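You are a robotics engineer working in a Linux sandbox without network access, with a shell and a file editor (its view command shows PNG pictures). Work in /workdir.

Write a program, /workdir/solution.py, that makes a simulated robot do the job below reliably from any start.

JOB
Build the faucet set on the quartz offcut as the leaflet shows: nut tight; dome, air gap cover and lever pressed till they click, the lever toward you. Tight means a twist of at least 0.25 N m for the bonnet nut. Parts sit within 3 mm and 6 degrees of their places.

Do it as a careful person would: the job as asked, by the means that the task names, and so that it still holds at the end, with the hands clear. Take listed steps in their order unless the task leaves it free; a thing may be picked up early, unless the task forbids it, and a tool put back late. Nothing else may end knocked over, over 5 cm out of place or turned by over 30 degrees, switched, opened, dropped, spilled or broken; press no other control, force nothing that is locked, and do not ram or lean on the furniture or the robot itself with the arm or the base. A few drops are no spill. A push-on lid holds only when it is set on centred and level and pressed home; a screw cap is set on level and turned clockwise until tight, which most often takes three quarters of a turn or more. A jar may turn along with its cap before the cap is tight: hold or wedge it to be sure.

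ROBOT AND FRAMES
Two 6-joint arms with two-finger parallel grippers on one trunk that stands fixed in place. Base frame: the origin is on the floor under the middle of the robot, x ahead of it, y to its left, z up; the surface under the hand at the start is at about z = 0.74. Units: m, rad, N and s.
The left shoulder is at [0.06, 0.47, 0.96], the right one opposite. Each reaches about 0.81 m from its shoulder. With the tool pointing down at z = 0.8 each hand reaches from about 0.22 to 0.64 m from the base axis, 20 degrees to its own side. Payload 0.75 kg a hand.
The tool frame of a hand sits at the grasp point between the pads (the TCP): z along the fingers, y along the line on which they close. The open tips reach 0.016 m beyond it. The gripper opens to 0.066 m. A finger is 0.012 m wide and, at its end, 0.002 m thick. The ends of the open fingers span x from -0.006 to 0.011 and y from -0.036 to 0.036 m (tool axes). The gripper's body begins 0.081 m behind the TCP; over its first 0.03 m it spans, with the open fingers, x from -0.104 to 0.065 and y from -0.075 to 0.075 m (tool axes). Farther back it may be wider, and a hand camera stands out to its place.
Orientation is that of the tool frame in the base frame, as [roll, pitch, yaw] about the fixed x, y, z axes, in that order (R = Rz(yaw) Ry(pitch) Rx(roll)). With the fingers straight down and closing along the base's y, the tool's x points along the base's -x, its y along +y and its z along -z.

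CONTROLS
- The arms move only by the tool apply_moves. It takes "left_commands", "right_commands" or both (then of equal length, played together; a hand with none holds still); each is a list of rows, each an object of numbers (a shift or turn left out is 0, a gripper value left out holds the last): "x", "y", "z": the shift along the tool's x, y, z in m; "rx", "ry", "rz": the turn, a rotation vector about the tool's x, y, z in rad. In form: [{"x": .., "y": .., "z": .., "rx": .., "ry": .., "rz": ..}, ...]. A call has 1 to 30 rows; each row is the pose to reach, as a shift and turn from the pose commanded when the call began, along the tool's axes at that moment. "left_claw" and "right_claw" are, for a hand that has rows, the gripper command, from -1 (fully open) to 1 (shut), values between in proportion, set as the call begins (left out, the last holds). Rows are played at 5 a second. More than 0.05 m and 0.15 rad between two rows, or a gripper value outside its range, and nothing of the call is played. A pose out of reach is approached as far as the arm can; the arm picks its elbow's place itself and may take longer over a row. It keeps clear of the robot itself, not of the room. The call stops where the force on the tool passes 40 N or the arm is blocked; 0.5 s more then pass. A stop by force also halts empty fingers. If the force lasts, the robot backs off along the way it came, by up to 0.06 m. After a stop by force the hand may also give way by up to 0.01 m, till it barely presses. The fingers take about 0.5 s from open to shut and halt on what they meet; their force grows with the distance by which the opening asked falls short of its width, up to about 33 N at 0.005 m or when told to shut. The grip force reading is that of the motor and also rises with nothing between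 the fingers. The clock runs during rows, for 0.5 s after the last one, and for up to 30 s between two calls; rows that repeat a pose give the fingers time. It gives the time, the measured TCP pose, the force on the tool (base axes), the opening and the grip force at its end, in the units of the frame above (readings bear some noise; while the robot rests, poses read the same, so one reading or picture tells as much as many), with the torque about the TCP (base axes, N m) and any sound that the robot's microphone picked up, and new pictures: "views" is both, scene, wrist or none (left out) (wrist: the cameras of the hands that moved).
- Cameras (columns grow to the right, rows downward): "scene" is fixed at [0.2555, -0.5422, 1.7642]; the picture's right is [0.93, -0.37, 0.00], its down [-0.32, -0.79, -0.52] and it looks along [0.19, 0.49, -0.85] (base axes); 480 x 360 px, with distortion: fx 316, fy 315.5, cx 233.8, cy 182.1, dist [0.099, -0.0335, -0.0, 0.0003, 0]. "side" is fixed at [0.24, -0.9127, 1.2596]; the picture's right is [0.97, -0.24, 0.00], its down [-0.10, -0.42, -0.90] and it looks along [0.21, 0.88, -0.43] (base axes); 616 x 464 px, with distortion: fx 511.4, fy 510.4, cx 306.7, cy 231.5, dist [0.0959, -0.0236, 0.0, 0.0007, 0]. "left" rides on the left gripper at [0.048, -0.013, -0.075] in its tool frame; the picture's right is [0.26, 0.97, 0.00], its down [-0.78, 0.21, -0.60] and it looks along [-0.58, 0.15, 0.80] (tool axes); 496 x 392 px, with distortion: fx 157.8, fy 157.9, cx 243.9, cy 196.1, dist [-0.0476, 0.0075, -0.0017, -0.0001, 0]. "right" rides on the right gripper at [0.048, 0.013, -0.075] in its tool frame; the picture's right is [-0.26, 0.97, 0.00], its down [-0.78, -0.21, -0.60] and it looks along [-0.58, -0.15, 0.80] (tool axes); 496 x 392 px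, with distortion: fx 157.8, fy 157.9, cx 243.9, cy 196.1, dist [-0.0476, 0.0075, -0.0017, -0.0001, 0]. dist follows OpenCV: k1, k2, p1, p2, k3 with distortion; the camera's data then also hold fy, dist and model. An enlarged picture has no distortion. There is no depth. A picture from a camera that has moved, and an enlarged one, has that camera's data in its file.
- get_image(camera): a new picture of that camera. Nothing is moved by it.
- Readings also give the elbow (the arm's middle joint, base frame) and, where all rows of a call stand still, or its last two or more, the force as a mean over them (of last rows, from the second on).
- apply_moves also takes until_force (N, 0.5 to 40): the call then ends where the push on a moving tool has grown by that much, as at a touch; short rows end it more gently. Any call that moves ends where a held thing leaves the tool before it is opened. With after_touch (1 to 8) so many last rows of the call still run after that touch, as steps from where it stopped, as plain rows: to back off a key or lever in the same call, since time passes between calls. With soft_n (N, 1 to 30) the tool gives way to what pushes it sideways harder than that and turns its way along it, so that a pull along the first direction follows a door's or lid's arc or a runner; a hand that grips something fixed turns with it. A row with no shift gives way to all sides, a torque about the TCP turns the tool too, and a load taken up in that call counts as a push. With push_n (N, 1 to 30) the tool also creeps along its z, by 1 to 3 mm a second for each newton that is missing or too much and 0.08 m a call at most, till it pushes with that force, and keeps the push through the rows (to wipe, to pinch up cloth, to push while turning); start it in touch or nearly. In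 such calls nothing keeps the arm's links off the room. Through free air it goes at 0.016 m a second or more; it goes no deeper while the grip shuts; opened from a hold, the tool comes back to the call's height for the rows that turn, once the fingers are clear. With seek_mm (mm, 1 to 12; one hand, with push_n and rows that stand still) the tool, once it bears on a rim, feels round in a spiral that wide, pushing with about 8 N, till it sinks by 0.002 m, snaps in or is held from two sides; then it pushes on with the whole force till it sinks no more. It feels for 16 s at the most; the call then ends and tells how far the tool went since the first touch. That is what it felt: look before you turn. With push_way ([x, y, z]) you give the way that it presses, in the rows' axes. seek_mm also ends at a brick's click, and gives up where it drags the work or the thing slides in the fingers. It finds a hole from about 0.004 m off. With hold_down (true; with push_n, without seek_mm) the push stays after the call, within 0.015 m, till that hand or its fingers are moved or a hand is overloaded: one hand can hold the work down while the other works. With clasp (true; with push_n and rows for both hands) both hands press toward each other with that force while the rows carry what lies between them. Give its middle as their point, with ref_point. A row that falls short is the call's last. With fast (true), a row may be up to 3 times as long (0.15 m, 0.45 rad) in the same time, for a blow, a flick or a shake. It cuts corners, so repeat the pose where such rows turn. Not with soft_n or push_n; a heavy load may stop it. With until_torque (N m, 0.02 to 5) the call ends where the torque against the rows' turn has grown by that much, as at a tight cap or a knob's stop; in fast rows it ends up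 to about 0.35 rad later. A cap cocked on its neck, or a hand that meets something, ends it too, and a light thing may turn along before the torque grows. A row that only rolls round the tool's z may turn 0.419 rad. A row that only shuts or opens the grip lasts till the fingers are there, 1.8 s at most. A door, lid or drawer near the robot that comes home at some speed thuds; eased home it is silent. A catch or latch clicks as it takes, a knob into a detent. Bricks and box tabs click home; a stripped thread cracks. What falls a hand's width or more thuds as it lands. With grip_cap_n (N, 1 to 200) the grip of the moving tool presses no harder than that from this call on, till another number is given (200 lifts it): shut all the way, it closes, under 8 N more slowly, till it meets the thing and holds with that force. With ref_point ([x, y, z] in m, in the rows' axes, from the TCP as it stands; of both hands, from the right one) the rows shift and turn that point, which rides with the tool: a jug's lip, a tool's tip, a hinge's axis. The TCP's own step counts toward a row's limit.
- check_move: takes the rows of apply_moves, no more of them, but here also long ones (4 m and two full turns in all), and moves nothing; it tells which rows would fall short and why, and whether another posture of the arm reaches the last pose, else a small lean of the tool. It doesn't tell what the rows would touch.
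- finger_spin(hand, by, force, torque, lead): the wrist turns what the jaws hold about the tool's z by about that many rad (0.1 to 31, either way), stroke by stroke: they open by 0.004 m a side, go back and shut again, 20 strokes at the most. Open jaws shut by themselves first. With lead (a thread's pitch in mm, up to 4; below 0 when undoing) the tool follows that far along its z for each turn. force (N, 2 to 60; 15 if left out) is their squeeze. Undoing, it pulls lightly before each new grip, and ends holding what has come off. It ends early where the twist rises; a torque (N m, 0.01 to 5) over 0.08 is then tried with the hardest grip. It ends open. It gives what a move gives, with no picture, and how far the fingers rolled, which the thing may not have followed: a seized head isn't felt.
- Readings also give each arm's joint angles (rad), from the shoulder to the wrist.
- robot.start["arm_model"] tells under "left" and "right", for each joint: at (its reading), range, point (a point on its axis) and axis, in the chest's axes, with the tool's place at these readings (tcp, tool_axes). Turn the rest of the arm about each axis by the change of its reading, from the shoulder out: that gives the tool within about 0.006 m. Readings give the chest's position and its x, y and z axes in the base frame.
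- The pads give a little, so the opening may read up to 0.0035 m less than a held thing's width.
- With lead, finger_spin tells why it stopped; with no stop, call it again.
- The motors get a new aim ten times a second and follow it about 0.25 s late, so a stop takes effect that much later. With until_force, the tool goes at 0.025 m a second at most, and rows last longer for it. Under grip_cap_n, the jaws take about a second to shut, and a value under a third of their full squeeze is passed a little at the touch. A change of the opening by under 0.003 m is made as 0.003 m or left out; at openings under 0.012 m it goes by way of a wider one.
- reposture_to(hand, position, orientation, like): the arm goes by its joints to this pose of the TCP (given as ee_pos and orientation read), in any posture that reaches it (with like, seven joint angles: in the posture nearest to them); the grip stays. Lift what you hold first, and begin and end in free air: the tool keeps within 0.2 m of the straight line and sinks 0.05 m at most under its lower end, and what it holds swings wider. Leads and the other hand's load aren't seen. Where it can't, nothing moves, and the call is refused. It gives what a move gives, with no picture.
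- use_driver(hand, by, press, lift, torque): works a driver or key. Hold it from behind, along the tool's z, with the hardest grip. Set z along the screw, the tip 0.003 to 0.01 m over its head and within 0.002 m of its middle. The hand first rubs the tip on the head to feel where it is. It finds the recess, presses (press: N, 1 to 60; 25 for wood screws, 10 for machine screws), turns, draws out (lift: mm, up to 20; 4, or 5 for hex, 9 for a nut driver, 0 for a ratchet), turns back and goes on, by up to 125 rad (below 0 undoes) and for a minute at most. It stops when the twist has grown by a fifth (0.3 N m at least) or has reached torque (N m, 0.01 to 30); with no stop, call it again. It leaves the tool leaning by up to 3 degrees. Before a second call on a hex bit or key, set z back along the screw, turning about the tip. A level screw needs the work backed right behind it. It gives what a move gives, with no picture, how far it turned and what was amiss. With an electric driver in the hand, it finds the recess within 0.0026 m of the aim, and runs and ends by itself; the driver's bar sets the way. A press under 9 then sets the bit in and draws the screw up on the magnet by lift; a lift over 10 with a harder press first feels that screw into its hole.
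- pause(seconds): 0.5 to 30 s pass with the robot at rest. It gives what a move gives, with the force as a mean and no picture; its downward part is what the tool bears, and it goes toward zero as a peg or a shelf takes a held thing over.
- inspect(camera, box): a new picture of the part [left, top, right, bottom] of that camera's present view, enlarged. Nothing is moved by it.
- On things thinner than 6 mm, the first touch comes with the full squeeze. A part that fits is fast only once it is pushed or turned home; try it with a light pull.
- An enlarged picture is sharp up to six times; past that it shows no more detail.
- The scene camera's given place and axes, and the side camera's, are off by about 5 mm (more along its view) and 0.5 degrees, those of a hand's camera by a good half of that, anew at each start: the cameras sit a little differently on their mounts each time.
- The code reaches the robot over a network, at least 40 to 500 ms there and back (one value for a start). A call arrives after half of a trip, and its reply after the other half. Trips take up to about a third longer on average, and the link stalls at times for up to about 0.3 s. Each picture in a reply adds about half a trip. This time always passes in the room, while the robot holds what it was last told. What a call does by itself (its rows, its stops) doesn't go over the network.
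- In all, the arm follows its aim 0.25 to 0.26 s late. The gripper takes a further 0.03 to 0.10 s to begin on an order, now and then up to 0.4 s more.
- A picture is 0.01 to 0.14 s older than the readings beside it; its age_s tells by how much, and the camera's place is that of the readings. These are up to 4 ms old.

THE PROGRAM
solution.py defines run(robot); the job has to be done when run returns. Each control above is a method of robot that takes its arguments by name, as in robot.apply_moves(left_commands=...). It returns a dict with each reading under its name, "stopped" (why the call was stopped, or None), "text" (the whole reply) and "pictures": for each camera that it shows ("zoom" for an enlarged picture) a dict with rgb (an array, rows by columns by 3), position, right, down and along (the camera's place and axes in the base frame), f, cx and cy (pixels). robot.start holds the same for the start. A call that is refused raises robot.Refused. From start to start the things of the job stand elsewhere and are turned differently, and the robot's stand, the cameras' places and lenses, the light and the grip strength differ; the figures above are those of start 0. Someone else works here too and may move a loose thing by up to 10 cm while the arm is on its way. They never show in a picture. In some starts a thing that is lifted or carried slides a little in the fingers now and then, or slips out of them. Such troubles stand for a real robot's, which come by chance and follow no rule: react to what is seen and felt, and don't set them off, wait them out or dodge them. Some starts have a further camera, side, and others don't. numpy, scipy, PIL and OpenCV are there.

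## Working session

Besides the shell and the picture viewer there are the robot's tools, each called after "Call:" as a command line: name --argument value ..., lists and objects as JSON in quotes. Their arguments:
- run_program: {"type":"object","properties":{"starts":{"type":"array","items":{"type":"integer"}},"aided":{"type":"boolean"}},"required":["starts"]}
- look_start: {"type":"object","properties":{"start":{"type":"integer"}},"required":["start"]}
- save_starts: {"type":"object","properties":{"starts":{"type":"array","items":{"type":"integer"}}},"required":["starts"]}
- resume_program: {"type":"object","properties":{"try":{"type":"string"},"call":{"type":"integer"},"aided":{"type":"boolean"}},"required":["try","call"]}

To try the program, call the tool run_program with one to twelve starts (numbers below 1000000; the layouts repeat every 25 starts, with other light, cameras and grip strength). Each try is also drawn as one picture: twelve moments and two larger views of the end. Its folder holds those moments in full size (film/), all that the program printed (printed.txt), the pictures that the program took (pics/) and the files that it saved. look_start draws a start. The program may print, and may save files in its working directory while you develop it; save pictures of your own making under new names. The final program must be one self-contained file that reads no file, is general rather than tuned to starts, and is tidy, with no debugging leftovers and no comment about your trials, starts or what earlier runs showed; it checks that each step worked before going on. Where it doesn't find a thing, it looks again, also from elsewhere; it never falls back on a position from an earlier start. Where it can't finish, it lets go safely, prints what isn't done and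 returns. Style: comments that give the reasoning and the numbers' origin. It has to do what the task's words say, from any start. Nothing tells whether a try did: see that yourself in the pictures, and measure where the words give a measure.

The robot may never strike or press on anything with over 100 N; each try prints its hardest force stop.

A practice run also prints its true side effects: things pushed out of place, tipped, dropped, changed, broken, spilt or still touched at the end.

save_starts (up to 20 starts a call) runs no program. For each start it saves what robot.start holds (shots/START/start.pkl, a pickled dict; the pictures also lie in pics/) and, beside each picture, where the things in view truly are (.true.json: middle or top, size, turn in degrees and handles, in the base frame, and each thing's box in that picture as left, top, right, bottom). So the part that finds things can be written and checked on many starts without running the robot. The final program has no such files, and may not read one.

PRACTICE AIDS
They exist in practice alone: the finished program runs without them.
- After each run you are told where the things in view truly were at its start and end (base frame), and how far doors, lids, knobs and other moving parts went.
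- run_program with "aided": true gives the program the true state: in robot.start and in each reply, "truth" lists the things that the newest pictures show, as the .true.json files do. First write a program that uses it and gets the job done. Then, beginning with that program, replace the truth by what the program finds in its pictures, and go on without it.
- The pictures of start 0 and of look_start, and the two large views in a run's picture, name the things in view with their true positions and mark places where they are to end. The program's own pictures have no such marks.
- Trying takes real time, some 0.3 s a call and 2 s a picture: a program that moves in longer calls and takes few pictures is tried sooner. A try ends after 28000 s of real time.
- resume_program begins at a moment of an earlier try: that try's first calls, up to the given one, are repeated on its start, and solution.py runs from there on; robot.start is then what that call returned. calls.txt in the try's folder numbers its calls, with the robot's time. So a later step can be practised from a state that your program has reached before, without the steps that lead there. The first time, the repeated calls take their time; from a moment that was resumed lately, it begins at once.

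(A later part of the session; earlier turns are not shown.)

```bash
cd /workdir; cat src/i_hands.py; cat x/dbg.py x/r8.py x/r9.py mk.py
```

```text
# ----------------------------------------------------------------------------
# Handling the parts
# ----------------------------------------------------------------------------

# The nut sinks 1.5 mm a turn and is home after four turns.
PITCH, NUT_HOME = 1.5 * MM, 68.3 * MM


class Hands(Eyes):
    @staticmethod
    def upward(tool):
        """The way up along which fingers leave a part without rubbing on it."""
        return unit(Z - tool[2, 1] * tool[:3, 1])

    def rise(self, arm, height, **options):
        arm.follow(arm.line(moved(arm.tool(), height * self.upward(arm.tool()))), speed=0.06, rest=1, **options)

    def approach(self, arm, part, grasp):
        """Comes down on a part with open fingers, looking at it twice on the way."""
        def over(height):
            tool = part.T @ grasp.pose
            return moved(tool, height * self.upward(tool))

        top = max(apply(part.T, part.shape.hull)[:, 2].max(), 0, part.clear * part.on_post(part.T))
        self.travel(arm, arm.joints(over(top + 0.03 - over(0)[2, 3])), WIDEST)
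        self.sight(arm, part, 4 * MM)
        arm.follow(arm.line(over(0.022)), speed=0.08, opening=grasp.opening, rest=1)
        if self.sight(arm, part, 2.5 * MM) > 9 * MM:
            raise Trouble(f"the {part.name} has been moved")
        arm.follow(arm.line(over(0.012)), speed=0.05, rest=1)
        arm.follow(arm.line(over(MM)), speed=0.03, rest=1)
        arm.settle(over(0), 1.2 * MM)
        note("at grasp", off=difference(arm.tool(), over(0)) * 1000)
        if norm(difference(arm.tool(), over(0))[:3]) > 5 * MM:
            raise Trouble(f"the hand doesn't get to the {part.name}")

    def shut(self, arm, part, grasp, force=200):
        arm.set_grip(0, 4 if force == 200 else 6, grip_cap_n=force)
        note("gripped", width=arm.width * 1000, wanted=grasp.width * 1000, force=arm.reply[arm.side + "_gripper_force"])
        self.check_grip(arm, part, grasp)

    def pick(self, arm, part, grasp):
        self.approach(arm, part, grasp)
        self.shut(arm, part, grasp)
        self.held, self.hold, self.grasp, self.holder = part, inverse(arm.tool()) @ part.T, grasp, arm
        arm.follow(arm.line(raised(arm.tool(), part.lift)), speed=0.05, rest=1)

    def release(self, rise):
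        arm, part = self.holder, self.held
        part.T, self.held = arm.tool() @ self.hold, None
        arm.set_grip(self.grasp.opening, 2)
        self.rise(arm, rise)

    def put(self, site):
        """Sets the held part down for a new grip."""
        arm, part = self.holder, self.held
        self.travel(arm, arm.joints(raised(site @ inverse(self.hold), 0.03)))
        self.sight_held()
        goal = site @ inverse(self.hold)
        goal = raised(goal, max(-1 * MM, 0.5 * MM - self.headroom(arm, goal, self.grasp.opening)))
        arm.follow(arm.line(raised(goal, 6 * MM)), speed=0.05, rest=1)
        for _ in range(3):
            arm.follow([arm.joints(goal)], speed=0.02, rest=1)
            note("put", off=difference(arm.tool(), goal) * 1000)
            if difference(arm.tool(), goal)[2] < 1.8 * MM:
                break
        self.release(0.04)
        part.T = moved(site, (part.T - site)[:3, 3] * [1, 1, 0])

    def insert(self, site):
        """Lowers the held part over its post, presses it and lets go."""
        arm, part, planned, clicks = self.holder, self.held, self.hold, self.holder.clicks

        def at(z, shift=(0, 0, 0), turn=0):
            return moved(raised(site, z - site[2, 3]), shift, turn * Z) @ inverse(self.hold)

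        def height():
            return (arm.tool() @ self.hold)[2, 3]

        def look():
            self.sight_entry()
            if angle_between(self.hold[:3, 2], planned[:3, 2]) > 12 * DEG or norm((self.hold - planned)[:3, 3]) > 8 * MM:
                raise Trouble(f"the {part.name} has shifted in the fingers")

        self.travel(arm, arm.joints(at(part.clear + 12 * MM)))
        look()
        if part.clear > part.entry:
            arm.settle(at(part.clear + 6 * MM), 2 * MM, 3)
            arm.follow(arm.line(at(part.entry + 8 * MM)), speed=0.04, rest=1)
            look()
        ok = arm.settle(at(part.entry + 5 * MM), 1 * MM, 4)
        note("settled", ok=ok, off=difference(arm.tool(), at(part.entry + 5 * MM)) * 1000)

        # The arm is soft (about 3 mm a newton), so a part that catches is pushed only lightly.
        drop = overreach(inverse(self.hold))
        bottom, entered, stalls = site[2, 3] + drop, part.entry - 8 * MM, 0
        rest = np.linspace(entered, bottom + (MM if drop else -2 * MM), 2 + int((entered - bottom) / 0.012))
        for z in np.r_[part.entry, part.entry - 4 * MM, rest]:
            arm.follow([arm.joints(at(z))], speed=0.03, rest=1)
            note("down", z=z * 1000, off=difference(arm.tool(), at(z)) * 1000, F=np.array(arm.reply[arm.side + "_ft_force"]))
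            if z == entered:
                # A part that has caught on one side swings in the fingers instead of stopping them.
                hold = self.hold
                look()
                self.hold = hold
            while height() > max(z + 3.5 * MM, bottom + 5 * MM):
                stalls += 1
                if stalls > 3:
                    raise Trouble(f"the {part.name} jams")
                look()
                here = height()
                arm.settle(at(here + 3 * MM), 1 * MM, 3)
                # Feels for the way in along a circle, a keyed part turning to and fro as well.
                circle = [at(here - MM, 0.8 * MM * stalls * spin(Z, phase)[0], (part.facing == "keyed") * 3 * DEG * stalls * np.sin(phase))
                          for phase in np.arange(9) * np.pi / 4]
                arm.follow(arm.joints(np.array([at(here - MM)] + circle)), speed=0.02, force=-2 * stalls * Z)
                arm.follow([arm.joints(at(min(z, height())))], speed=0.03, rest=1)
                note("wiggled", stalls=stalls, before=here * 1000, after=height() * 1000)
        if not drop:
            self.bear_down(arm, np.linspace(0, part.press, 2 + part.press // 7)[1:], clicks)
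        part.fast = bool(part.presses) and arm.clicks > clicks
        self.release(max(0.03, part.clear + 0.02 - arm.tool()[2, 3]))

    @staticmethod
    def bear_down(arm, forces, clicks):
        """Presses ever harder till there is a click, and eases off again."""
        for force in forces:
            if arm.clicks == clicks and not arm.reply["stopped"]:
                arm.bear(-force * Z)
                note("press", N=force, z=arm.tool()[2, 3] * 1000, F=np.array(arm.reply[arm.side + "_ft_force"]), w=arm.width * 1000)
        arm.bear()

    def press(self, part):
        """Presses on a part's top with the fingertips, harder than a pinch can."""
        arm, grasp, _ = self.sweep(part, part.presses, 0)
        clicks = arm.clicks
        self.approach(arm, part, grasp)
        arm.follow([arm.joints(raised(part.T @ grasp.pose, -6 * MM))], speed=0.02, rest=1)
        self.bear_down(arm, (8, 16, 24, 30, 36, 50), clicks)
        part.fast = arm.clicks > clicks
        self.rise(arm, 0.03)

    @staticmethod
    def arc(arm, part, grasp, start, end):
        """Readings along the way of a grasp as the part turns about its axis."""
        turns = np.linspace(start, end, 2 + int(abs(end - start) / (8 * DEG)))[1:]
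        return arm.joints(part.T @ pose(R=spin(Z, turns)) @ grasp.pose)

    def tighten(self, nut):
        """Screws the nut down by strokes round its axis.

        The slab is loose, and a hand that went on turning a tight nut would
        drag it along. So the strokes are made with a light grip, which slips
        at about 0.4 N m, till the nut sinks no more.
        """
        arm, grasp, turn = self.sweep(nut, nut.handles, -150 * DEG)
        note("sweep", arm=arm.side, turn=turn / DEG, tilt=np.arccos(-grasp.pose[2, 2]) / DEG)
        yaw, before = bearing(nut.T[:3, 0]), np.inf
        self.approach(arm, nut, grasp)
        for _ in range(int(7 * 2 * np.pi / -turn)):
            # Seen from one posture, the height repeats to 0.05 mm.
            self.measure(nut, [arm.look(nut.T[:3, 3], 0.065)])
            nut.T = pose(nut.T[2, 3] * Z, spin(Z, yaw))
            sunk, before = before - nut.T[2, 3], nut.T[2, 3]
            if sunk < 0.3 * PITCH * -turn / (2 * np.pi):
                nut.fast = self.withstands(arm, nut, grasp, turn)
                if nut.fast:
                    break
            arm.settle(nut.T @ grasp.pose, 1.5 * MM, 3)
            self.shut(arm, nut, grasp, 8)
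            arm.follow(self.arc(arm, nut, grasp, 0, turn), speed=0.13, force=-2 * Z, rest=1)
            note("stroke", z=before * 1000, M=arm.reply[arm.side + "_moment"][2], off=difference(arm.tool(), nut.T @ pose(R=spin(Z, turn)) @ grasp.pose) * 1000)
            arm.follow([arm.q], opening=WIDEST, rest=1)
            arm.follow(self.arc(arm, nut, grasp, turn, 0), rest=1)
        self.rise(arm, 0.06)

    def withstands(self, arm, nut, grasp, turn):
        """Twists the nut with the hardest grip, following it as it yields. Returns
        whether it stood still under 0.6 N m, which leaves the 0.25 N m asked for
        after the joints' friction has had its share."""
        # Shoulder and elbow have the most friction: this is done where they needn't move.
        turns = np.linspace(0, turn, 16)
        q = arm.joints(nut.T @ pose(R=spin(Z, turns)) @ grasp.pose)
        k = np.abs(np.diff(q, axis=0)[:, 1:3]).sum(1).argmin()
        way = np.clip((q[k + 1] - q[k]) / (turns[0] - turns[1]) / 0.2, -1, 1)
        arm.follow(self.arc(arm, nut, grasp, 0, turns[k]), rest=1)
        arm.settle(nut.T @ pose(R=spin(Z, turns[k])) @ grasp.pose, 1.5 * MM, 3)
        self.shut(arm, nut, grasp)
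        yaws = []
        while len(yaws) < 15 and not (len(yaws) > 3 and abs(wrap(yaws[-1] - yaws[-3])) < 0.15 * DEG):
            arm.bear(twist=-0.6 * Z, way=way)
            yaws.append(bearing(arm.tool()[:3, 1]))
            note("twist", yaw=yaws[-1] / DEG, F=np.array(arm.reply[arm.side + "_ft_force"]), M=np.array(arm.reply[arm.side + "_moment"]) * 100, at=arm.tool()[:3, 3] * 1000, nut=truth(self, "nut"), slab=truth(self, "quartz"))
        arm.bear()
        arm.set_grip(WIDEST, 2)
        arm.follow(self.arc(arm, nut, grasp, turns[k], 0), rest=1)
        return len(yaws) < 15

    def swivel(self, part):
        """Turns a mounted part till its front faces the robot."""
        for _ in range(6):
            if abs(bearing(part.T[:3, 0])) < 2.5 * DEG:
                return
            arm, grasp, turn = self.sweep(part, part.handles, -bearing(part.T[:3, 0]))
            note("swivel", arm=arm.side, turn=turn / DEG)
            self.approach(arm, part, grasp)
            self.shut(arm, part, grasp, 12)
            arm.follow(self.arc(arm, part, grasp, 0, turn), speed=0.08, rest=1)
            part.T = part.T @ pose(R=spin(Z, turn))
            arm.settle(part.T @ grasp.pose, 1.5 * MM, 3)
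            arm.set_grip(grasp.opening, 2)
            self.rise(arm, 0.03)
            self.measure(part)
        raise Trouble(f"the {part.name} doesn't stay turned toward the robot")

    def fasten(self, part):
        """Finishes a part that is on its post. Returns False if it has to be taken off and set on anew."""
        def within(height):
            return part.T[2, 3] < part.seat[2, 3] + height and part.T[2, 2] > np.cos(5 * DEG)

        self.measure(part)
        if part.shape is NUT and within(2.5 * MM):
            self.tighten(part)
            self.measure(part)
            if not part.fast or part.T[2, 3] > NUT_HOME + 2 * MM:
                raise Trouble("the nut isn't tight")
        elif part.presses and not part.fast and within(8 * MM):
            self.press(part)
            self.measure(part)
        if not (part.fast if part.presses else within(2.5 * MM)):
            return False
        if part.facing == "swivels":
            self.swivel(part)
        part.T = pose(NUT_HOME * Z if part.shape is NUT else part.seat[:3, 3], spin(Z, bearing(part.T[:3, 0])))
        part.mounted = True
        return True

    def recover(self):
        """Takes all force off, and lifts the hands clear of what they were at."""
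        for arm in self.arms:
            if not arm.parked:
                arm.follow([arm.q], rest=1, may_stop=True)
                part, rise = self.held if arm is self.holder else None, 0.04
                if part:
                    part.T = arm.tool() @ self.hold
                    if arm.width > self.grasp.width / 2:
                        self.grasp = self.grasp._replace(width=arm.width)
                        rise = part.lift if part.on_post(part.T) else 0.01
                    else:
                        self.held, part.T = None, part.T if part.on_post(part.T) else dropped(part.shape, part.T)
                elif arm.grip == 0 and arm.width > 2 * MM:
                    arm.set_grip(min(arm.width + 0.014, WIDEST), may_stop=True)
                self.rise(arm, rise, may_stop=True)
                with suppress(self.robot.Refused):
                    arm.synchronise()

    def lay_aside(self):
        """Sets the held part down just as it hangs in the fingers."""
        arm, part = self.holder, self.held
        part.T = arm.tool() @ self.hold
        spots = np.unique([apply(T, part.shape.middle).round(3) for T in self.stagings(part)], axis=0)
        sites = np.array([dropped(part.shape, moved(orbit(part.T, part.middle, yaw * Z), spot - part.middle))
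                          for spot in spots for yaw in YAWS])
        tools, cloud = sites @ inverse(self.hold), self.cloud(part)
        tools = raised(tools, np.maximum(-self.headroom(arm, tools), 0))
        tree, cost = cKDTree(cloud), awkwardness(arm.joints(tools)) + 20 * tools[:, 2, 3]
        for k in np.argsort(cost)[:np.isfinite(cost).sum()]:
            if min(self.room(arm, tools[k], cloud), tree.query(apply(sites[k], part.shape.cloud))[0].min()) > 10 * MM:
                return self.put(sites[k])
        raise Trouble(f"there is no place to put the {part.name} down")

    def mount(self, part):
        """Brings a part to its seat and fastens it, starting over after any trouble."""
        shunned, tries, reason = [], 0, f"the {part.name} doesn't go home"
        for _ in range(14):
            try:
                if not self.held:
                    if part.T is None or not part.on_post(part.T):
                        self.locate(part)
                    elif self.fasten(part):
                        return
                    leg = self.plan(part, shunned, part.sure)
                    if leg is None:
                        raise Trouble(f"no grip brings the {part.name} to its seat")
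                    shunned.append((leg.arm, part.T @ leg.grasp.pose))
                    self.pick(leg.arm, part, leg.grasp)
                    tries = 0
                self.sight_held()
                # A grip that has failed twice, or on a cartridge whose key wasn't seen, is given up.
                leg = self.plan(part, direct=part.sure and tries < 2)
                tries += 1
                if leg is None or tries > 4:
                    self.lay_aside()
                elif leg.final:
                    self.insert(leg.site)
                else:
                    self.put(leg.site)
            except (Trouble, self.robot.Refused) as trouble:
                note("TROUBLE", what=trouble)
                reason = str(trouble)
                self.recover()
        raise Trouble(reason)

    def prepare(self):
        """Calibrates both arms and finds the parts."""
        left, right = self.arms
        for arm in self.arms:
            arm.assume(pose([0.55, 0, 0.74 - TABLE_TOP * MM]))
            arm.synchronise()
            arm.find_tips()
        self.find_slab(right)
        self.calibrate(right)
        left.assume(right.root @ inverse(right.base))
        self.calibrate(left)
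        self.survey()

    def review(self):
        """Later steps may have brushed against what swivels."""
        for part in self.parts:
            if part.facing == "swivels":
                self.mount(part)

    def withdraw(self):
        """Puts down what is held and draws both arms back."""
        for step in [self.lay_aside] * bool(self.held) + [partial(self.travel, arm, PARKED) for arm in self.arms if not arm.parked]:
            try:
                step()
            except (Trouble, self.robot.Refused) as trouble:
                print("While withdrawing:", trouble)
                self.recover()
import pickle, time, os, resource
np.set_printoptions(precision=1, suppress=True, linewidth=200)
LOG = []
CALLS = [0]
SHAPES = {id(v): k for k, v in list(globals().items()) if isinstance(v, Shape)}
def fmt(v):
    if isinstance(v, (float, np.floating)): return f"{v:.2f}"
    if isinstance(v, tuple): return "(" + " ".join(fmt(x) for x in v) + ")"
    if isinstance(v, list): return "[" + " ".join(fmt(x) for x in v) + "]"
    return str(v)
def note(tag, picture=None, items=(), **values):
    if picture is not None:
        tag = f"#{len(LOG)} " + tag
        def name(sh): return SHAPES.get(id(sh)) or ("fingers", round(sh.solids[0].corners[:, 1].min() * 2000 - 0.4))
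        d = dict(tag=tag, jpg=cv2.imencode(".png", picture.rgb)[1], f=picture.f, cx=picture.centre[0], cy=picture.centre[1], position=picture.eye.copy(),
                        right=picture.T[:3, 0].copy(), down=picture.T[:3, 1].copy(), along=picture.T[:3, 2].copy(), q=getattr(picture, "q", None),
                        scene=[(name(sh), T) for sh, T in picture.scene], items=[(name(sh), T) for sh, T in items])
        with open("log.pkl", "ab") as f: pickle.dump(d, f)
        LOG.append(None)
    print(f"[{CALLS[0]}] {tag}", *(f"{k}={fmt(v)}" for k, v in values.items()), file=OUT, flush=True)
OUT = open("notes.txt", "a")
class Spy:
    def __init__(s, robot): s.robot, s.start, s.Refused, s.last = robot, robot.start, robot.Refused, robot.start
    def __getattr__(s, name):
        def call(**kw):
            t = time.time(); r = getattr(s.robot, name)(**kw); CALLS[0] += 1
            if "clock" in r: s.last = r
            keep = {k: v for k, v in r.items() if k not in ("pictures",)}
            with open("calls.pkl", "ab") as f: pickle.dump((CALLS[0], name, kw, keep, time.time() - t), f)
            if r.get("stopped") or r.get("heard"): note("   ->", stopped=r.get("stopped"), heard=r.get("heard"))
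            return r
        return call
def checkpoint(w, name):
    st = dict(arms=[{k: v for k, v in a.__dict__.items() if k not in ("robot", "palm", "reply", "lens")} for a in w.arms],
              parts=[{k: v for k, v in p.__dict__.items() if k in ("T", "mounted", "sure", "fast")} for p in w.parts],
              leaflet=[T for _, T in w.leaflet], calls=CALLS[0])
    if not os.path.exists("start.pkl"): pickle.dump(w.robot.start, open("start.pkl", "wb"))
    pickle.dump(st, open(f"cp_{name}.pkl", "wb"))
    note("CHECKPOINT " + name, clock=w.robot.last["clock"], cpu=time.process_time(), MB=resource.getrusage(0).ru_maxrss // 1000)
def restore(cls, robot, run, name):
    st = pickle.load(open(f"/workdir/runs/{run}/cp_{name}.pkl", "rb")); spy = Spy(robot); now = robot.start
    spy.start = pickle.load(open(f"/workdir/runs/{run}/start.pkl", "rb")); w = cls(spy)
    for a, d in zip(w.arms, st["arms"]):
        a.__dict__.update(d)
        if a.side + "_ee_pos" in now: a.take(now)
    for p, d in zip(w.parts, st["parts"]): p.__dict__.update(d)
    w.leaflet = [(LEAFLET, T) for T in st["leaflet"]]; CALLS[0] = st["calls"]
    return w
def replay_aims(w, run, upto):
    with open(f"/workdir/runs/{run}/calls.pkl", "rb") as f:
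        for _ in range(upto):
            n, name, kw, r, t = pickle.load(f)
            for a in w.arms:
                if name == "reposture_to" and kw["hand"] == a.side:
                    a.aim = inverse(a.root) @ pose(kw["position"], Rotation.from_euler("xyz", kw["orientation"]).as_matrix())
                if name == "apply_moves" and a.side + "_commands" in kw:
                    row = list(kw[a.side + "_commands"][-1].values()); a.aim = a.aim @ pose(row[:3], rot(row[3:])); a.take(r)
                    if r["stopped"]: a.aim = a.read
    CALLS[0] = upto
def truth(w, name):
    return [(np.array(t["centre"]) * 1000, t["yaw"], t["tilt"]) for t in w.robot.last.get("truth", []) if name in t["name"]]
def run(robot):
    global NUT_GRIP
    n = int(os.getcwd().split("start")[-1]); w = Hands(Spy(robot))
    which, NUT_GRIP = {125: ((4, 5, 6, 7), 8), 126: ((4, 5, 6, 7), 14), 129: ((4, 5, 6, 7), 22), 133: ((4, 5, 6, 7), 200)}.get(n, ((0, 1, 2, 3, 8, 9), 0))
    w.prepare(); checkpoint(w, "ready")
    for k in which:
        try: w.mount(w.parts[k])
        except Trouble as t: print("gave up", k, t); break
        checkpoint(w, f"done{k}")
    w.park()
def body_map(robot):
    w = Hands(Spy(robot)); rng = np.random.default_rng(0); out = []
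    for arm in w.arms[::-1]:
        arm.synchronise(); s = 1 if arm.side == "right" else -1
        q0 = np.array([0.5 * s, 0.3, 1.5, 0, 1.2, 0]); arm.follow([PARKED, q0]); n = 0
        while n < (500 if s == 1 else 120):
            p = np.array([rng.uniform(0.12, 0.4), s * rng.uniform(-0.6, 0.15), rng.uniform(0.74, 1.15)])
            T = inverse(arm.root) @ pose(p, pointing(rng.uniform(-np.pi, np.pi), rng.uniform(0, 1.4), rng.uniform(-np.pi, np.pi)))
            q = angles(T)
            if not np.isfinite(awkwardness(q)): continue
            n += 1; Q = np.linspace(q0, q, 31)[1:]; rows = inverse(arm.aim) @ links(Q)[2]
            try: r = robot.check_move(**{arm.side + "_commands": [dict(zip(("x", "y", "z", "rx", "ry", "rz"), row)) for row in np.hstack([rows[:, :3, 3], rotvec(rows)]).tolist()]})["text"]
            except robot.Refused as e: r = "refused " + str(e)
            out.append((arm.side, arm.root, Q, r))
        arm.follow([PARKED]); pickle.dump(out, open("map.pkl", "wb"))
def nut_steps(robot):
    w = restore(Hands, robot, "015_start126", "done4"); replay_aims(w, "015_start126", 240)
    arm, nut = w.arms[1], w.parts[5]; nut.mounted = True; nut.T = pose(68.7 * MM * Z)
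    w.sight_seat(arm, nut)
    tool = arm.tool(); tool = moved(tool, -apply(tool, PAD) * [1, 1, 0]); grasp = nut.grasps[0]._replace(pose=inverse(nut.T) @ tool)
    arm.settle(tool, 1.5 * MM, 3); w.shut(arm, nut, grasp, 200); arm.follow(arm.line(tool), rest=1)
    def log(a):
        F, M = (np.array(arm.reply["right" + k]) for k in ("_ft_force", "_moment"))
        note("step", a=a, off=difference(arm.tool(), orbit(tool, 0 * Z, -a * DEG * Z)) * 1000, F=F, M=M * 100, Maxis=(M + np.cross(arm.tool()[:3, 3] * [1, 1, 0], F))[2],
             tau=(angles(arm.aim) - arm.q) * STIFFNESS * 100, w=arm.width * 1000, nut=truth(w, "nut"), slab=truth(w, "quartz"))
    last = 0
    for a in list(range(10, 111, 10)) + list(range(112, 146, 2)):
        arm.follow(w.arc(arm, nut, grasp, -last * DEG, -a * DEG), speed=0.1, rest=1, may_stop=True); last = a; log(a)
        if abs(truth(w, "quartz")[0][1] + 90) > 5: break
def run(robot):
    (nut_steps if os.getcwd().endswith("126") else body_map)(robot)
import sys,glob
s=''.join(open(f).read() for f in sorted(glob.glob('/workdir/src/*.py')))
for f in sys.argv[1:]: s+='\n\n'+open(f).read()
compile(s,'solution.py','exec')
open('/workdir/solution.py','w').write(s); print(len(s.splitlines()),'lines')
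```

```bash
cd /workdir; cat src/g_plan.py; cat t3.py both.sh
```

```text
# ----------------------------------------------------------------------------
# The workplace: what stands in the way, ways round it, and plans to bring a
# part to its seat
# ----------------------------------------------------------------------------

# A carry: by which arm and grasp, where to, and whether that is the seat.
Leg = namedtuple("Leg", "arm grasp site final")


class Workplace:
    def __init__(self, robot):
        self.robot = robot
        self.arms = [Arm(robot, "left"), Arm(robot, "right")]
        self.parts = kit()
        self.leaflet = [(LEAFLET, pose(y * Y)) for y in (-0.2, 0.2)]     # till it is found: wherever it may be
        # The part in a hand: which, its pose in the tool's frame, and the grasp that was aimed at.
        self.held, self.hold, self.grasp, self.holder = None, None, None, None

    def scene(self, without=None):
        """Everything solid, as (shape, pose)."""
        parts = [(part.shape, part.T) for part in self.parts if part.T is not None and part is not without]
        return [(SLAB, IDENTITY), (STANDS, IDENTITY)] + self.leaflet + parts

    def cloud(self, without=None):
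        return np.vstack([apply(T, shape.cloud) for shape, T in self.scene(without)])

    @staticmethod
    def headroom(arm, tools, opening=WIDEST):
        """How far the hand is above the board or the table, and off the robot's own base."""
        corners = np.vstack([fingers(round(opening / MM)).hull[::12], arm.palm.hull[::4]]
                            + [hull.corners for hull in arm.palm.solids + fingers(round(opening / MM), 2).solids])
        points = corners @ tools[..., :3, :3].swapaxes(-1, -2) + tools[..., None, :3, 3]
        # By check_move, the arm keeps the hand beyond x = 0.2 m or above z = 0.85 m.
        x, _, z = np.moveaxis(apply(arm.root @ inverse(arm.base), points), -1, 0)
        return np.minimum(points[..., 2] - floor(points), np.maximum(x - 0.205, z - 0.855)).min(-1)

    @staticmethod
    def room(arm, tool, cloud, opening=WIDEST, limit=0.04):
        """How far the hand is from the nearest point of the cloud."""
        return gap(fingers(round(opening / MM)).solids + arm.palm.solids, tool, cloud, limit)

    def travel(self, arm, goal, opening=None):
        """Goes to a posture, raising the arm at the shoulder as far as it takes
        to pass over everything."""
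        for other in self.arms:
            if other is not arm and not other.parked and goal is not PARKED:
                self.travel(other, PARKED)
        cloud = self.cloud(self.held)
        tree = cKDTree(cloud)

        def clearances(q):
            tools = arm.tool(q)
            room = np.minimum([self.room(arm, tool, cloud, max(arm.width, opening or 0)) for tool in tools], self.headroom(arm, tools))
            if self.held and arm is self.holder:
                points = np.array([apply(tool @ self.hold, self.held.shape.cloud[::5]) for tool in tools])
                room = np.minimum(room, np.minimum(tree.query(points, distance_upper_bound=0.05)[0],
                                                   points[..., 2] - floor(points)).min(1))
            return room

        # The ends may be tight; elsewhere 25 mm cover the lag and corners cut.
        ends = np.array([arm.q, goal])
        tight, places = clearances(ends), arm.tool(ends)[:, :3, 3]
        routes = []
        for height in -1, 0.06, 0.11, 0.16, 0.21, 0.27:
            tops = ends.copy()
            tops[:, 1] -= np.maximum(height - places[:, 2], 0) / norm((places - arm.base[:3, 3])[:, :2])
            corners = np.array([ends[0], tops[0], tops[1], ends[1]])
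            q = np.vstack([np.linspace(a, b, 2 + int(np.abs((b - a) * [1, 1, 1, 0.4, 0.4, 0.4]).max() / 0.025))
                           for a, b in zip(corners, corners[1:])])
            away = norm(arm.tool(q)[:, None, :3, 3] - places)
            shortfall = (np.minimum((tight - 3 * MM + 0.25 * away).min(1), 25 * MM) - clearances(q)).max()
            routes.append((shortfall, [c for before, c in zip(corners, corners[1:]) if np.any(c != before)]))
            if shortfall <= 0:
                break
        arm.follow(min(routes, key=lambda route: route[0])[1] or [goal], rest=1, opening=opening)
        if np.abs(arm.q - goal).max() > 0.1:
            raise Trouble(f"the {arm.side} arm falls short")

    def viewpoints(self, arm, point, distances, slants=(0, 20, 40, 55)):
        """Postures, best first, from which the hand camera sees a point past its
        fingers: it does along the tool's z."""
        azimuth = bearing(point - arm.base[:3, 3])
        distance, slant, turn, roll = (grid.ravel() for grid in np.meshgrid(
            distances, np.array(slants) * DEG, np.arange(-90, 91, 30) * DEG, [0, -0.8, 0.8]))
        R = pointing(azimuth + turn, slant - 0.1, roll)
        eyes = point - distance[:, None] * (R @ unit([-0.1, 0, 1]))
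        tools = pose(eyes - R @ arm.mount[:3, 3], R)
        q = arm.joints(tools)
        cost = awkwardness(q) + 0.1 * np.abs(turn) + 0.1 * np.abs(roll) + distance
        cloud = self.cloud(self.held)
        for k in np.argsort(cost):
            if (np.isfinite(cost[k]) and self.headroom(arm, tools[k]) > 0.04 and self.room(arm, tools[k], cloud) > 0.035
                    and unhidden(eyes[k], point[None], self.leaflet)[0]):
                yield q[k]

    def stagings(self, part):
        """Free places to set a part down for a new grip: near the middle of each
        arm's reach, and between the two, where the other arm can take over."""
        tree = cKDTree(self.cloud(part)[:, :2])
        spots = np.array([(x, y, 0) for x in (-205, -100, -40, 20) for y in range(-400, 401, 40)]) * MM
        spots[:, 2] = floor(spots)
        poses = []
        for anchor in apply(self.arms[1].base @ inverse(self.arms[1].root), [(0.34, 0, 0), (0.42, 0.3, 0), (0.42, -0.3, 0)]):
            found = 0
            for spot in spots[np.argsort(norm((spots - anchor)[:, :2]))]:
                free = []
                for T in (pose(spot, spin(Z, yaw)) @ rest for rest in part.rests() for yaw in YAWS):
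                    points = apply(T, part.shape.cloud[::7])
                    low = points[points[:, 2] < spot[2] + 14 * MM]
                    margin = low[:, None] + 8 * MM * np.array([X, -X, Y, -Y])
                    if (tree.query(points[:, :2])[0].min() > 25 * MM and np.all(floor(margin) == spot[2])
                            and low[:, 0].min() > TABLE_EDGE * MM + 0.03):
                        free.append(T)
                poses += free
                found += bool(free)
                if found == 2:
                    break
        return poses

    def efforts(self, arm, tools, rise, opening):
        """The awkwardness of tool poses and of lifting from them; endless where
        the hand would be in the table."""
        effort = np.full(len(tools), np.inf)
        for rows in np.array_split(np.flatnonzero(tools[:, 2, 2] < 0.2), 1 + len(tools) // 3000):
            effort[rows] = awkwardness(arm.joints(tools[rows]))
            rows = rows[np.isfinite(effort[rows])]
            effort[rows] = (effort[rows] + awkwardness(arm.joints(raised(tools[rows], rise[rows])))) / 2
            effort[rows[self.headroom(arm, tools[rows], opening) < -0.7 * MM]] = np.inf
        return effort + 0.4 * angle_between(tools[:, :3, 2], -Z) ** 2

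    def makeshifts(self, part):
        """Grasps for a part that lies badly, far off or hemmed in: on any of its
        bands and up to 22 degrees askew. They only serve to fetch it."""
        R = pointing(*(grid.ravel() for grid in np.meshgrid(YAWS, TILTS[4:11], np.arange(-90, 91, 15) * DEG)))
        cloud, grasps = self.cloud(part), []
        cloud = cloud[norm(cloud - part.middle) < 0.3]
        for hold in part.bands * bool(part.weight):
            askew = np.abs(R[:, :, 1] @ part.T[:3, :3] @ hold.axis)
            for pad in PAD, PINCH:
                tools, opening = pose(apply(part.T, hold.centre) - R @ pad, R), min(2 * hold.radius + 0.012, WIDEST)
                for arm in self.arms:
                    cost = self.efforts(arm, tools, np.full(len(R), part.lift), opening) + 8 * askew ** 2 + 4 * R[:, 2, 1] ** 2
                    good = (grasp for k in np.argsort(cost) if cost[k] < np.inf and askew[k] < 0.38
                            and self.room(arm, tools[k], cloud, opening, 6 * MM) > MM
                            for grasp in grasps_on(part.shape, hold, part.T[:3, :3].T @ R[k], pad, 1.5 + 16 * askew[k] ** 2, False, 12))
                    grasps += islice(good, 12)
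        return grasps

    def plan(self, part, shunned=(), direct=True):
        """The first leg of the cheapest way to the seat, if there is one with up to
        two stops for a new grip. A part in the hand starts out with the grip as it is."""
        grasps = part.grasps + ([self.grasp._replace(pose=inverse(self.hold))] if self.held else [])
        cost, leg = self.search(part, grasps, [], shunned, direct)
        # A leg costs 2, so a stop can only pay against a dearer plan.
        if cost > 4.5:
            grasps = grasps if self.held else grasps + self.makeshifts(part)
            cost, leg = self.search(part, grasps, self.stagings(part), shunned, direct)
        return leg

    def search(self, part, grasps, stagings, shunned, direct):
        """Reach is worked out for all grasps at all sites at once. Collisions take
        longer, so only the plan in the lead is checked for them, till one stays
        in the lead."""
        poses, pads, widths, openings, costs, firm = map(np.array, zip(*grasps))
        yaws = [0] if part.facing == "keyed" else YAWS
        sites = np.array([self.holder.tool() @ self.hold if self.held else part.T]
                         + [part.seat @ pose(R=spin(Z, yaw)) for yaw in yaws] + stagings)
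        final = np.arange(1, 1 + len(yaws))
        rise = np.full(len(sites), part.lift)
        rise[final] = part.clear - part.seat[2, 3] + 12 * MM
        drop = overreach(poses) * firm * (np.arange(len(sites)) > 0)[:, None]
        # Round parts give the same tool pose many times over; each is judged once.
        keys = (sites.swapaxes(1, 2) @ np.sin(np.arange(16) ** 2).reshape(4, 4)).reshape(-1, 16) @ poses.reshape(-1, 16).T
        _, first, same = np.unique((keys + drop).round(11), return_index=True, return_inverse=True)
        same = same.reshape(keys.shape)

        def tools(k):
            s, g = divmod(first[k], len(grasps))
            return raised(sites[s] @ poses[g], drop[s, g])

        chunks = np.array_split(np.arange(len(first)), 1 + len(first) // 10000)
        cost = np.array([np.concatenate([self.efforts(arm, tools(k), rise[first[k] // len(grasps)], openings.max())
                                         for k in chunks])[same] for arm in self.arms]) + costs / 2
        # A pinch hardly resists turning about the line between the fingertips.
        offset = part.centre - (poses[:, :3, :3] @ pads[..., None])[..., 0] - poses[:, :3, 3]
        cost += (part.weight * (sites[:, 2, :3] @ np.cross(poses[:, :3, 1], offset).T) / 0.015) ** 2
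        cost[:, final] += np.where(firm, 0, np.inf)
        if part.facing == "swivels":
            cost[:, final] += (0.6 * (np.abs(yaws) > 0.01) + 0.6 * np.abs(yaws))[:, None]
        starts = sites[0] @ poses
        cost[:, 0] += 4 * starts[:, 2, 1] ** 2       # the fingers come down best when they close level
        for arm, tool in shunned:
            cost[self.arms.index(arm), 0] += 1.5 * (norm(rotvec(inverse(starts) @ tool)) < 20 * DEG)
        checked = set()
        if self.held:
            a = self.arms.index(self.holder)
            cost[:, 0] = np.inf
            cost[a, 0, -1] = 0
            checked.add((a, same[0, -1]))

        # What the part will rest on is left out: the fingertips are meant to come close to it.
        cloud = self.cloud(part)
        aside = norm(cloud[:, :2] - part.seat[:2, 3])
        tree = cKDTree(cloud[(aside > 0.035) & (cloud[:, 2] > MM)])
        cloud = cloud[(aside > 0.05) | (cloud[:, 2] > max(part.seat[2, 3], 0) + MM)]
        for s in final:
            cost[:, s] += np.inf if tree.query(apply(sites[s], part.shape.cloud))[0].min() < 8 * MM else 0

        while True:
            total, legs = self.cheapest(cost, final, direct)
            fresh = {(a, same[s, g]): g for a, g, *ends in legs for s in ends if (a, same[s, g]) not in checked}
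            if not legs:
                return total, None
            if not fresh:
                note("   plan", legs=[(self.arms[a].side, "" if firm[g] else "makeshift", int(np.arccos(-(sites[s0] @ poses[g])[2, 2]) / DEG), int(np.arccos(-(sites[s1] @ poses[g])[2, 2]) / DEG), (sites[s1][:2, 3] * 1000).round().tolist(), int(bearing(sites[s1][:3, 0]) / DEG), round(cost[a, s0, g], 1), round(cost[a, s1, g], 1)) for a, g, s0, s1 in legs])
                a, g, _, s = legs[0]
                return total, Leg(self.arms[a], grasps[g], sites[s], s in final)
            for (a, k), g in fresh.items():
                near = cloud[norm(cloud - apply(tools(k), -0.08 * Z)) < 0.2]
                room = min(self.room(self.arms[a], raised(tools(k), h), near, w, 6 * MM)
                           for h, w in ((0, widths[g]), (0, openings[g]), (0.015, openings[g]), (0.035, openings[g])))
                cost[a, same == k] += np.inf if room < -0.5 * MM else 3 * (1 - room / (6 * MM)) ** 2
            checked |= set(fresh)

    @staticmethod
    def cheapest(cost, final, direct):
        """The least cost and its legs (arm, grasp, from, to), for costs by arm, site and grasp; site 0 is the start."""
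        best, least = [], np.inf
        resting, history = np.r_[0, np.full(cost.shape[1] - 1, np.inf)], []
        for _ in range(3):
            taking = resting[:, None] + cost
            origin = taking.argmin(1)
            arriving = (taking.min(1)[:, None] + cost + 2).transpose(1, 0, 2).reshape(cost.shape[1], -1)
            history.append((origin, arriving.argmin(1)))
            resting = arriving.min(1)
            if resting[final].min() < least and (direct or len(history) > 1):
                site, least, best = final[resting[final].argmin()], resting[final].min(), []
                for origin, choice in reversed(history):
                    a, g = divmod(choice[site], cost.shape[2])
                    best.insert(0, (a, g, origin[a, g], site))
                    site = origin[a, g]
            resting[:final[-1] + 1] = np.inf
        return least, best

    def sweep(self, part, grasps, turn):
        """The arm and grasp that can turn a mounted part farthest about its axis,
        up to the given turn, and how far that is."""
        steps = np.linspace(0, turn, 2 + int(abs(turn) / (5 * DEG)))
        tools = (part.T @ pose(R=spin(Z, steps)))[:, None] @ np.array([grasp.pose for grasp in grasps])
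        cloud, choices = self.cloud(part), []
        for arm in self.arms:
            effort = awkwardness(arm.joints(tools)).T
            for g, count in enumerate(np.cumprod(effort < 0.9, 1).sum(1)):
                if count > 1:
                    choices.append((effort[g, :count].mean() + grasps[g].cost - count / 4, arm, g, count))
        for _, arm, g, count in sorted(choices, key=lambda choice: choice[0]):
            if all(self.room(arm, tool, cloud, grasps[g].opening, 6 * MM) > 3 * MM for tool in tools[:count, g]):
                return arm, grasps[g], steps[count - 1]
        raise Trouble(f"no hand can turn the {part.name}")
from dev import *
import resource,os
def fake(run):
    st=pickle.load(open(rdir(run)+'/cp_survey.pkl','rb')); r=FakeRobot(0); r.start=st['start']; w=Hands(r)
    for a,d in zip(w.arms,st['arms']): a.__dict__.update(d)
    found=pickle.load(open(rdir(run)+'/found.pkl','rb')); left=list(w.parts)
    for n,T in found:
        sh=[p.shape for p in w.parts if p.name==n][0]; p=[p for p in left if p.shape is sh][0]; p.T=T; left.remove(p)
    if not os.path.exists(rdir(run)+'/leaf.pkl'):
        L=logs(run); pics=[p for p in L.values() if 'survey' in p.tag]
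        for p in pics: p.scene+=[(SLAB,np.eye(4))]; p.claim(p.scene)
        pickle.dump(leaflet_place(pics),open(rdir(run)+'/leaf.pkl','wb'))
    w.leaflet=[(LEAFLET,pickle.load(open(rdir(run)+'/leaf.pkl','rb')))]
    return w
import dev
LEGS=[]
def note(tag,picture=None,items=(),**v):
    if 'plan' in tag: LEGS.append(v['legs'])
dev.note=note
if __name__=='__main__':
  for run in RUNS:
    if str(runstart(run)) not in sys.argv[1:]: continue
    w=fake(run); print(run)
    for p in w.parts:
        t=time.time(); s=''
        try:
          for leg in range(4):
            LEGS.clear(); arm,grasp,site,final=w.plan(p); first=LEGS[-1]
            w.held,w.hold,w.grasp,w.holder=p,inverse(grasp.pose),grasp,arm; arm.q=arm.joints(raised(p.T@grasp.pose,p.lift))
            _,_,site,final=w.plan(p); w.held=None; p.T=site
            if leg==0 and (len(first)>1 or first[0][6]+first[0][7]>2.6 or first[0][5]!=0 and p.facing): s+=str(first).replace('np.float64','')
            if final: break
          p.mounted=True
          if p.shape is NUT: p.T=raised(p.T,-0.007); a,g,turn=w.sweep(p,p.handles,-150*DEG); s+=f' sweep {a.side} {turn/DEG:.0f} tilt {np.arccos(-g.pose[2,2])/DEG:.0f}'
          if p.presses: a,g,turn=w.sweep(p,p.presses,0)
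          if p.facing=='swivels':
            
            for _ in range(4):
                y=bearing(p.T[:3,0]); a,g,turn=w.sweep(p,p.handles,-y if abs(y)>0.01 else 0.1)
                if abs(y)<0.01: break
                s+=f' swivel {turn/DEG:.0f}'; p.T=p.T@pose(R=spin(Z,turn))
        except Trouble as e: s+=f' TROUBLE {e}'; w.held=None; p.T=p.seat; p.mounted=True
        if s or leg: print(f'  {p.name} legs={leg+1} {time.time()-t:.0f}s',s,flush=True)
    print('  MB',resource.getrusage(0).ru_maxrss//1000)
export OMP_NUM_THREADS=1; (timeout 550 python $1 $2 100 101 103 104 106 108 > v/o1.txt 2>&1 &  timeout 550 python $1 $2 109 110 112 113 116 119 > v/o2.txt 2>&1; wait); cat v/o1.txt v/o2.txt
```

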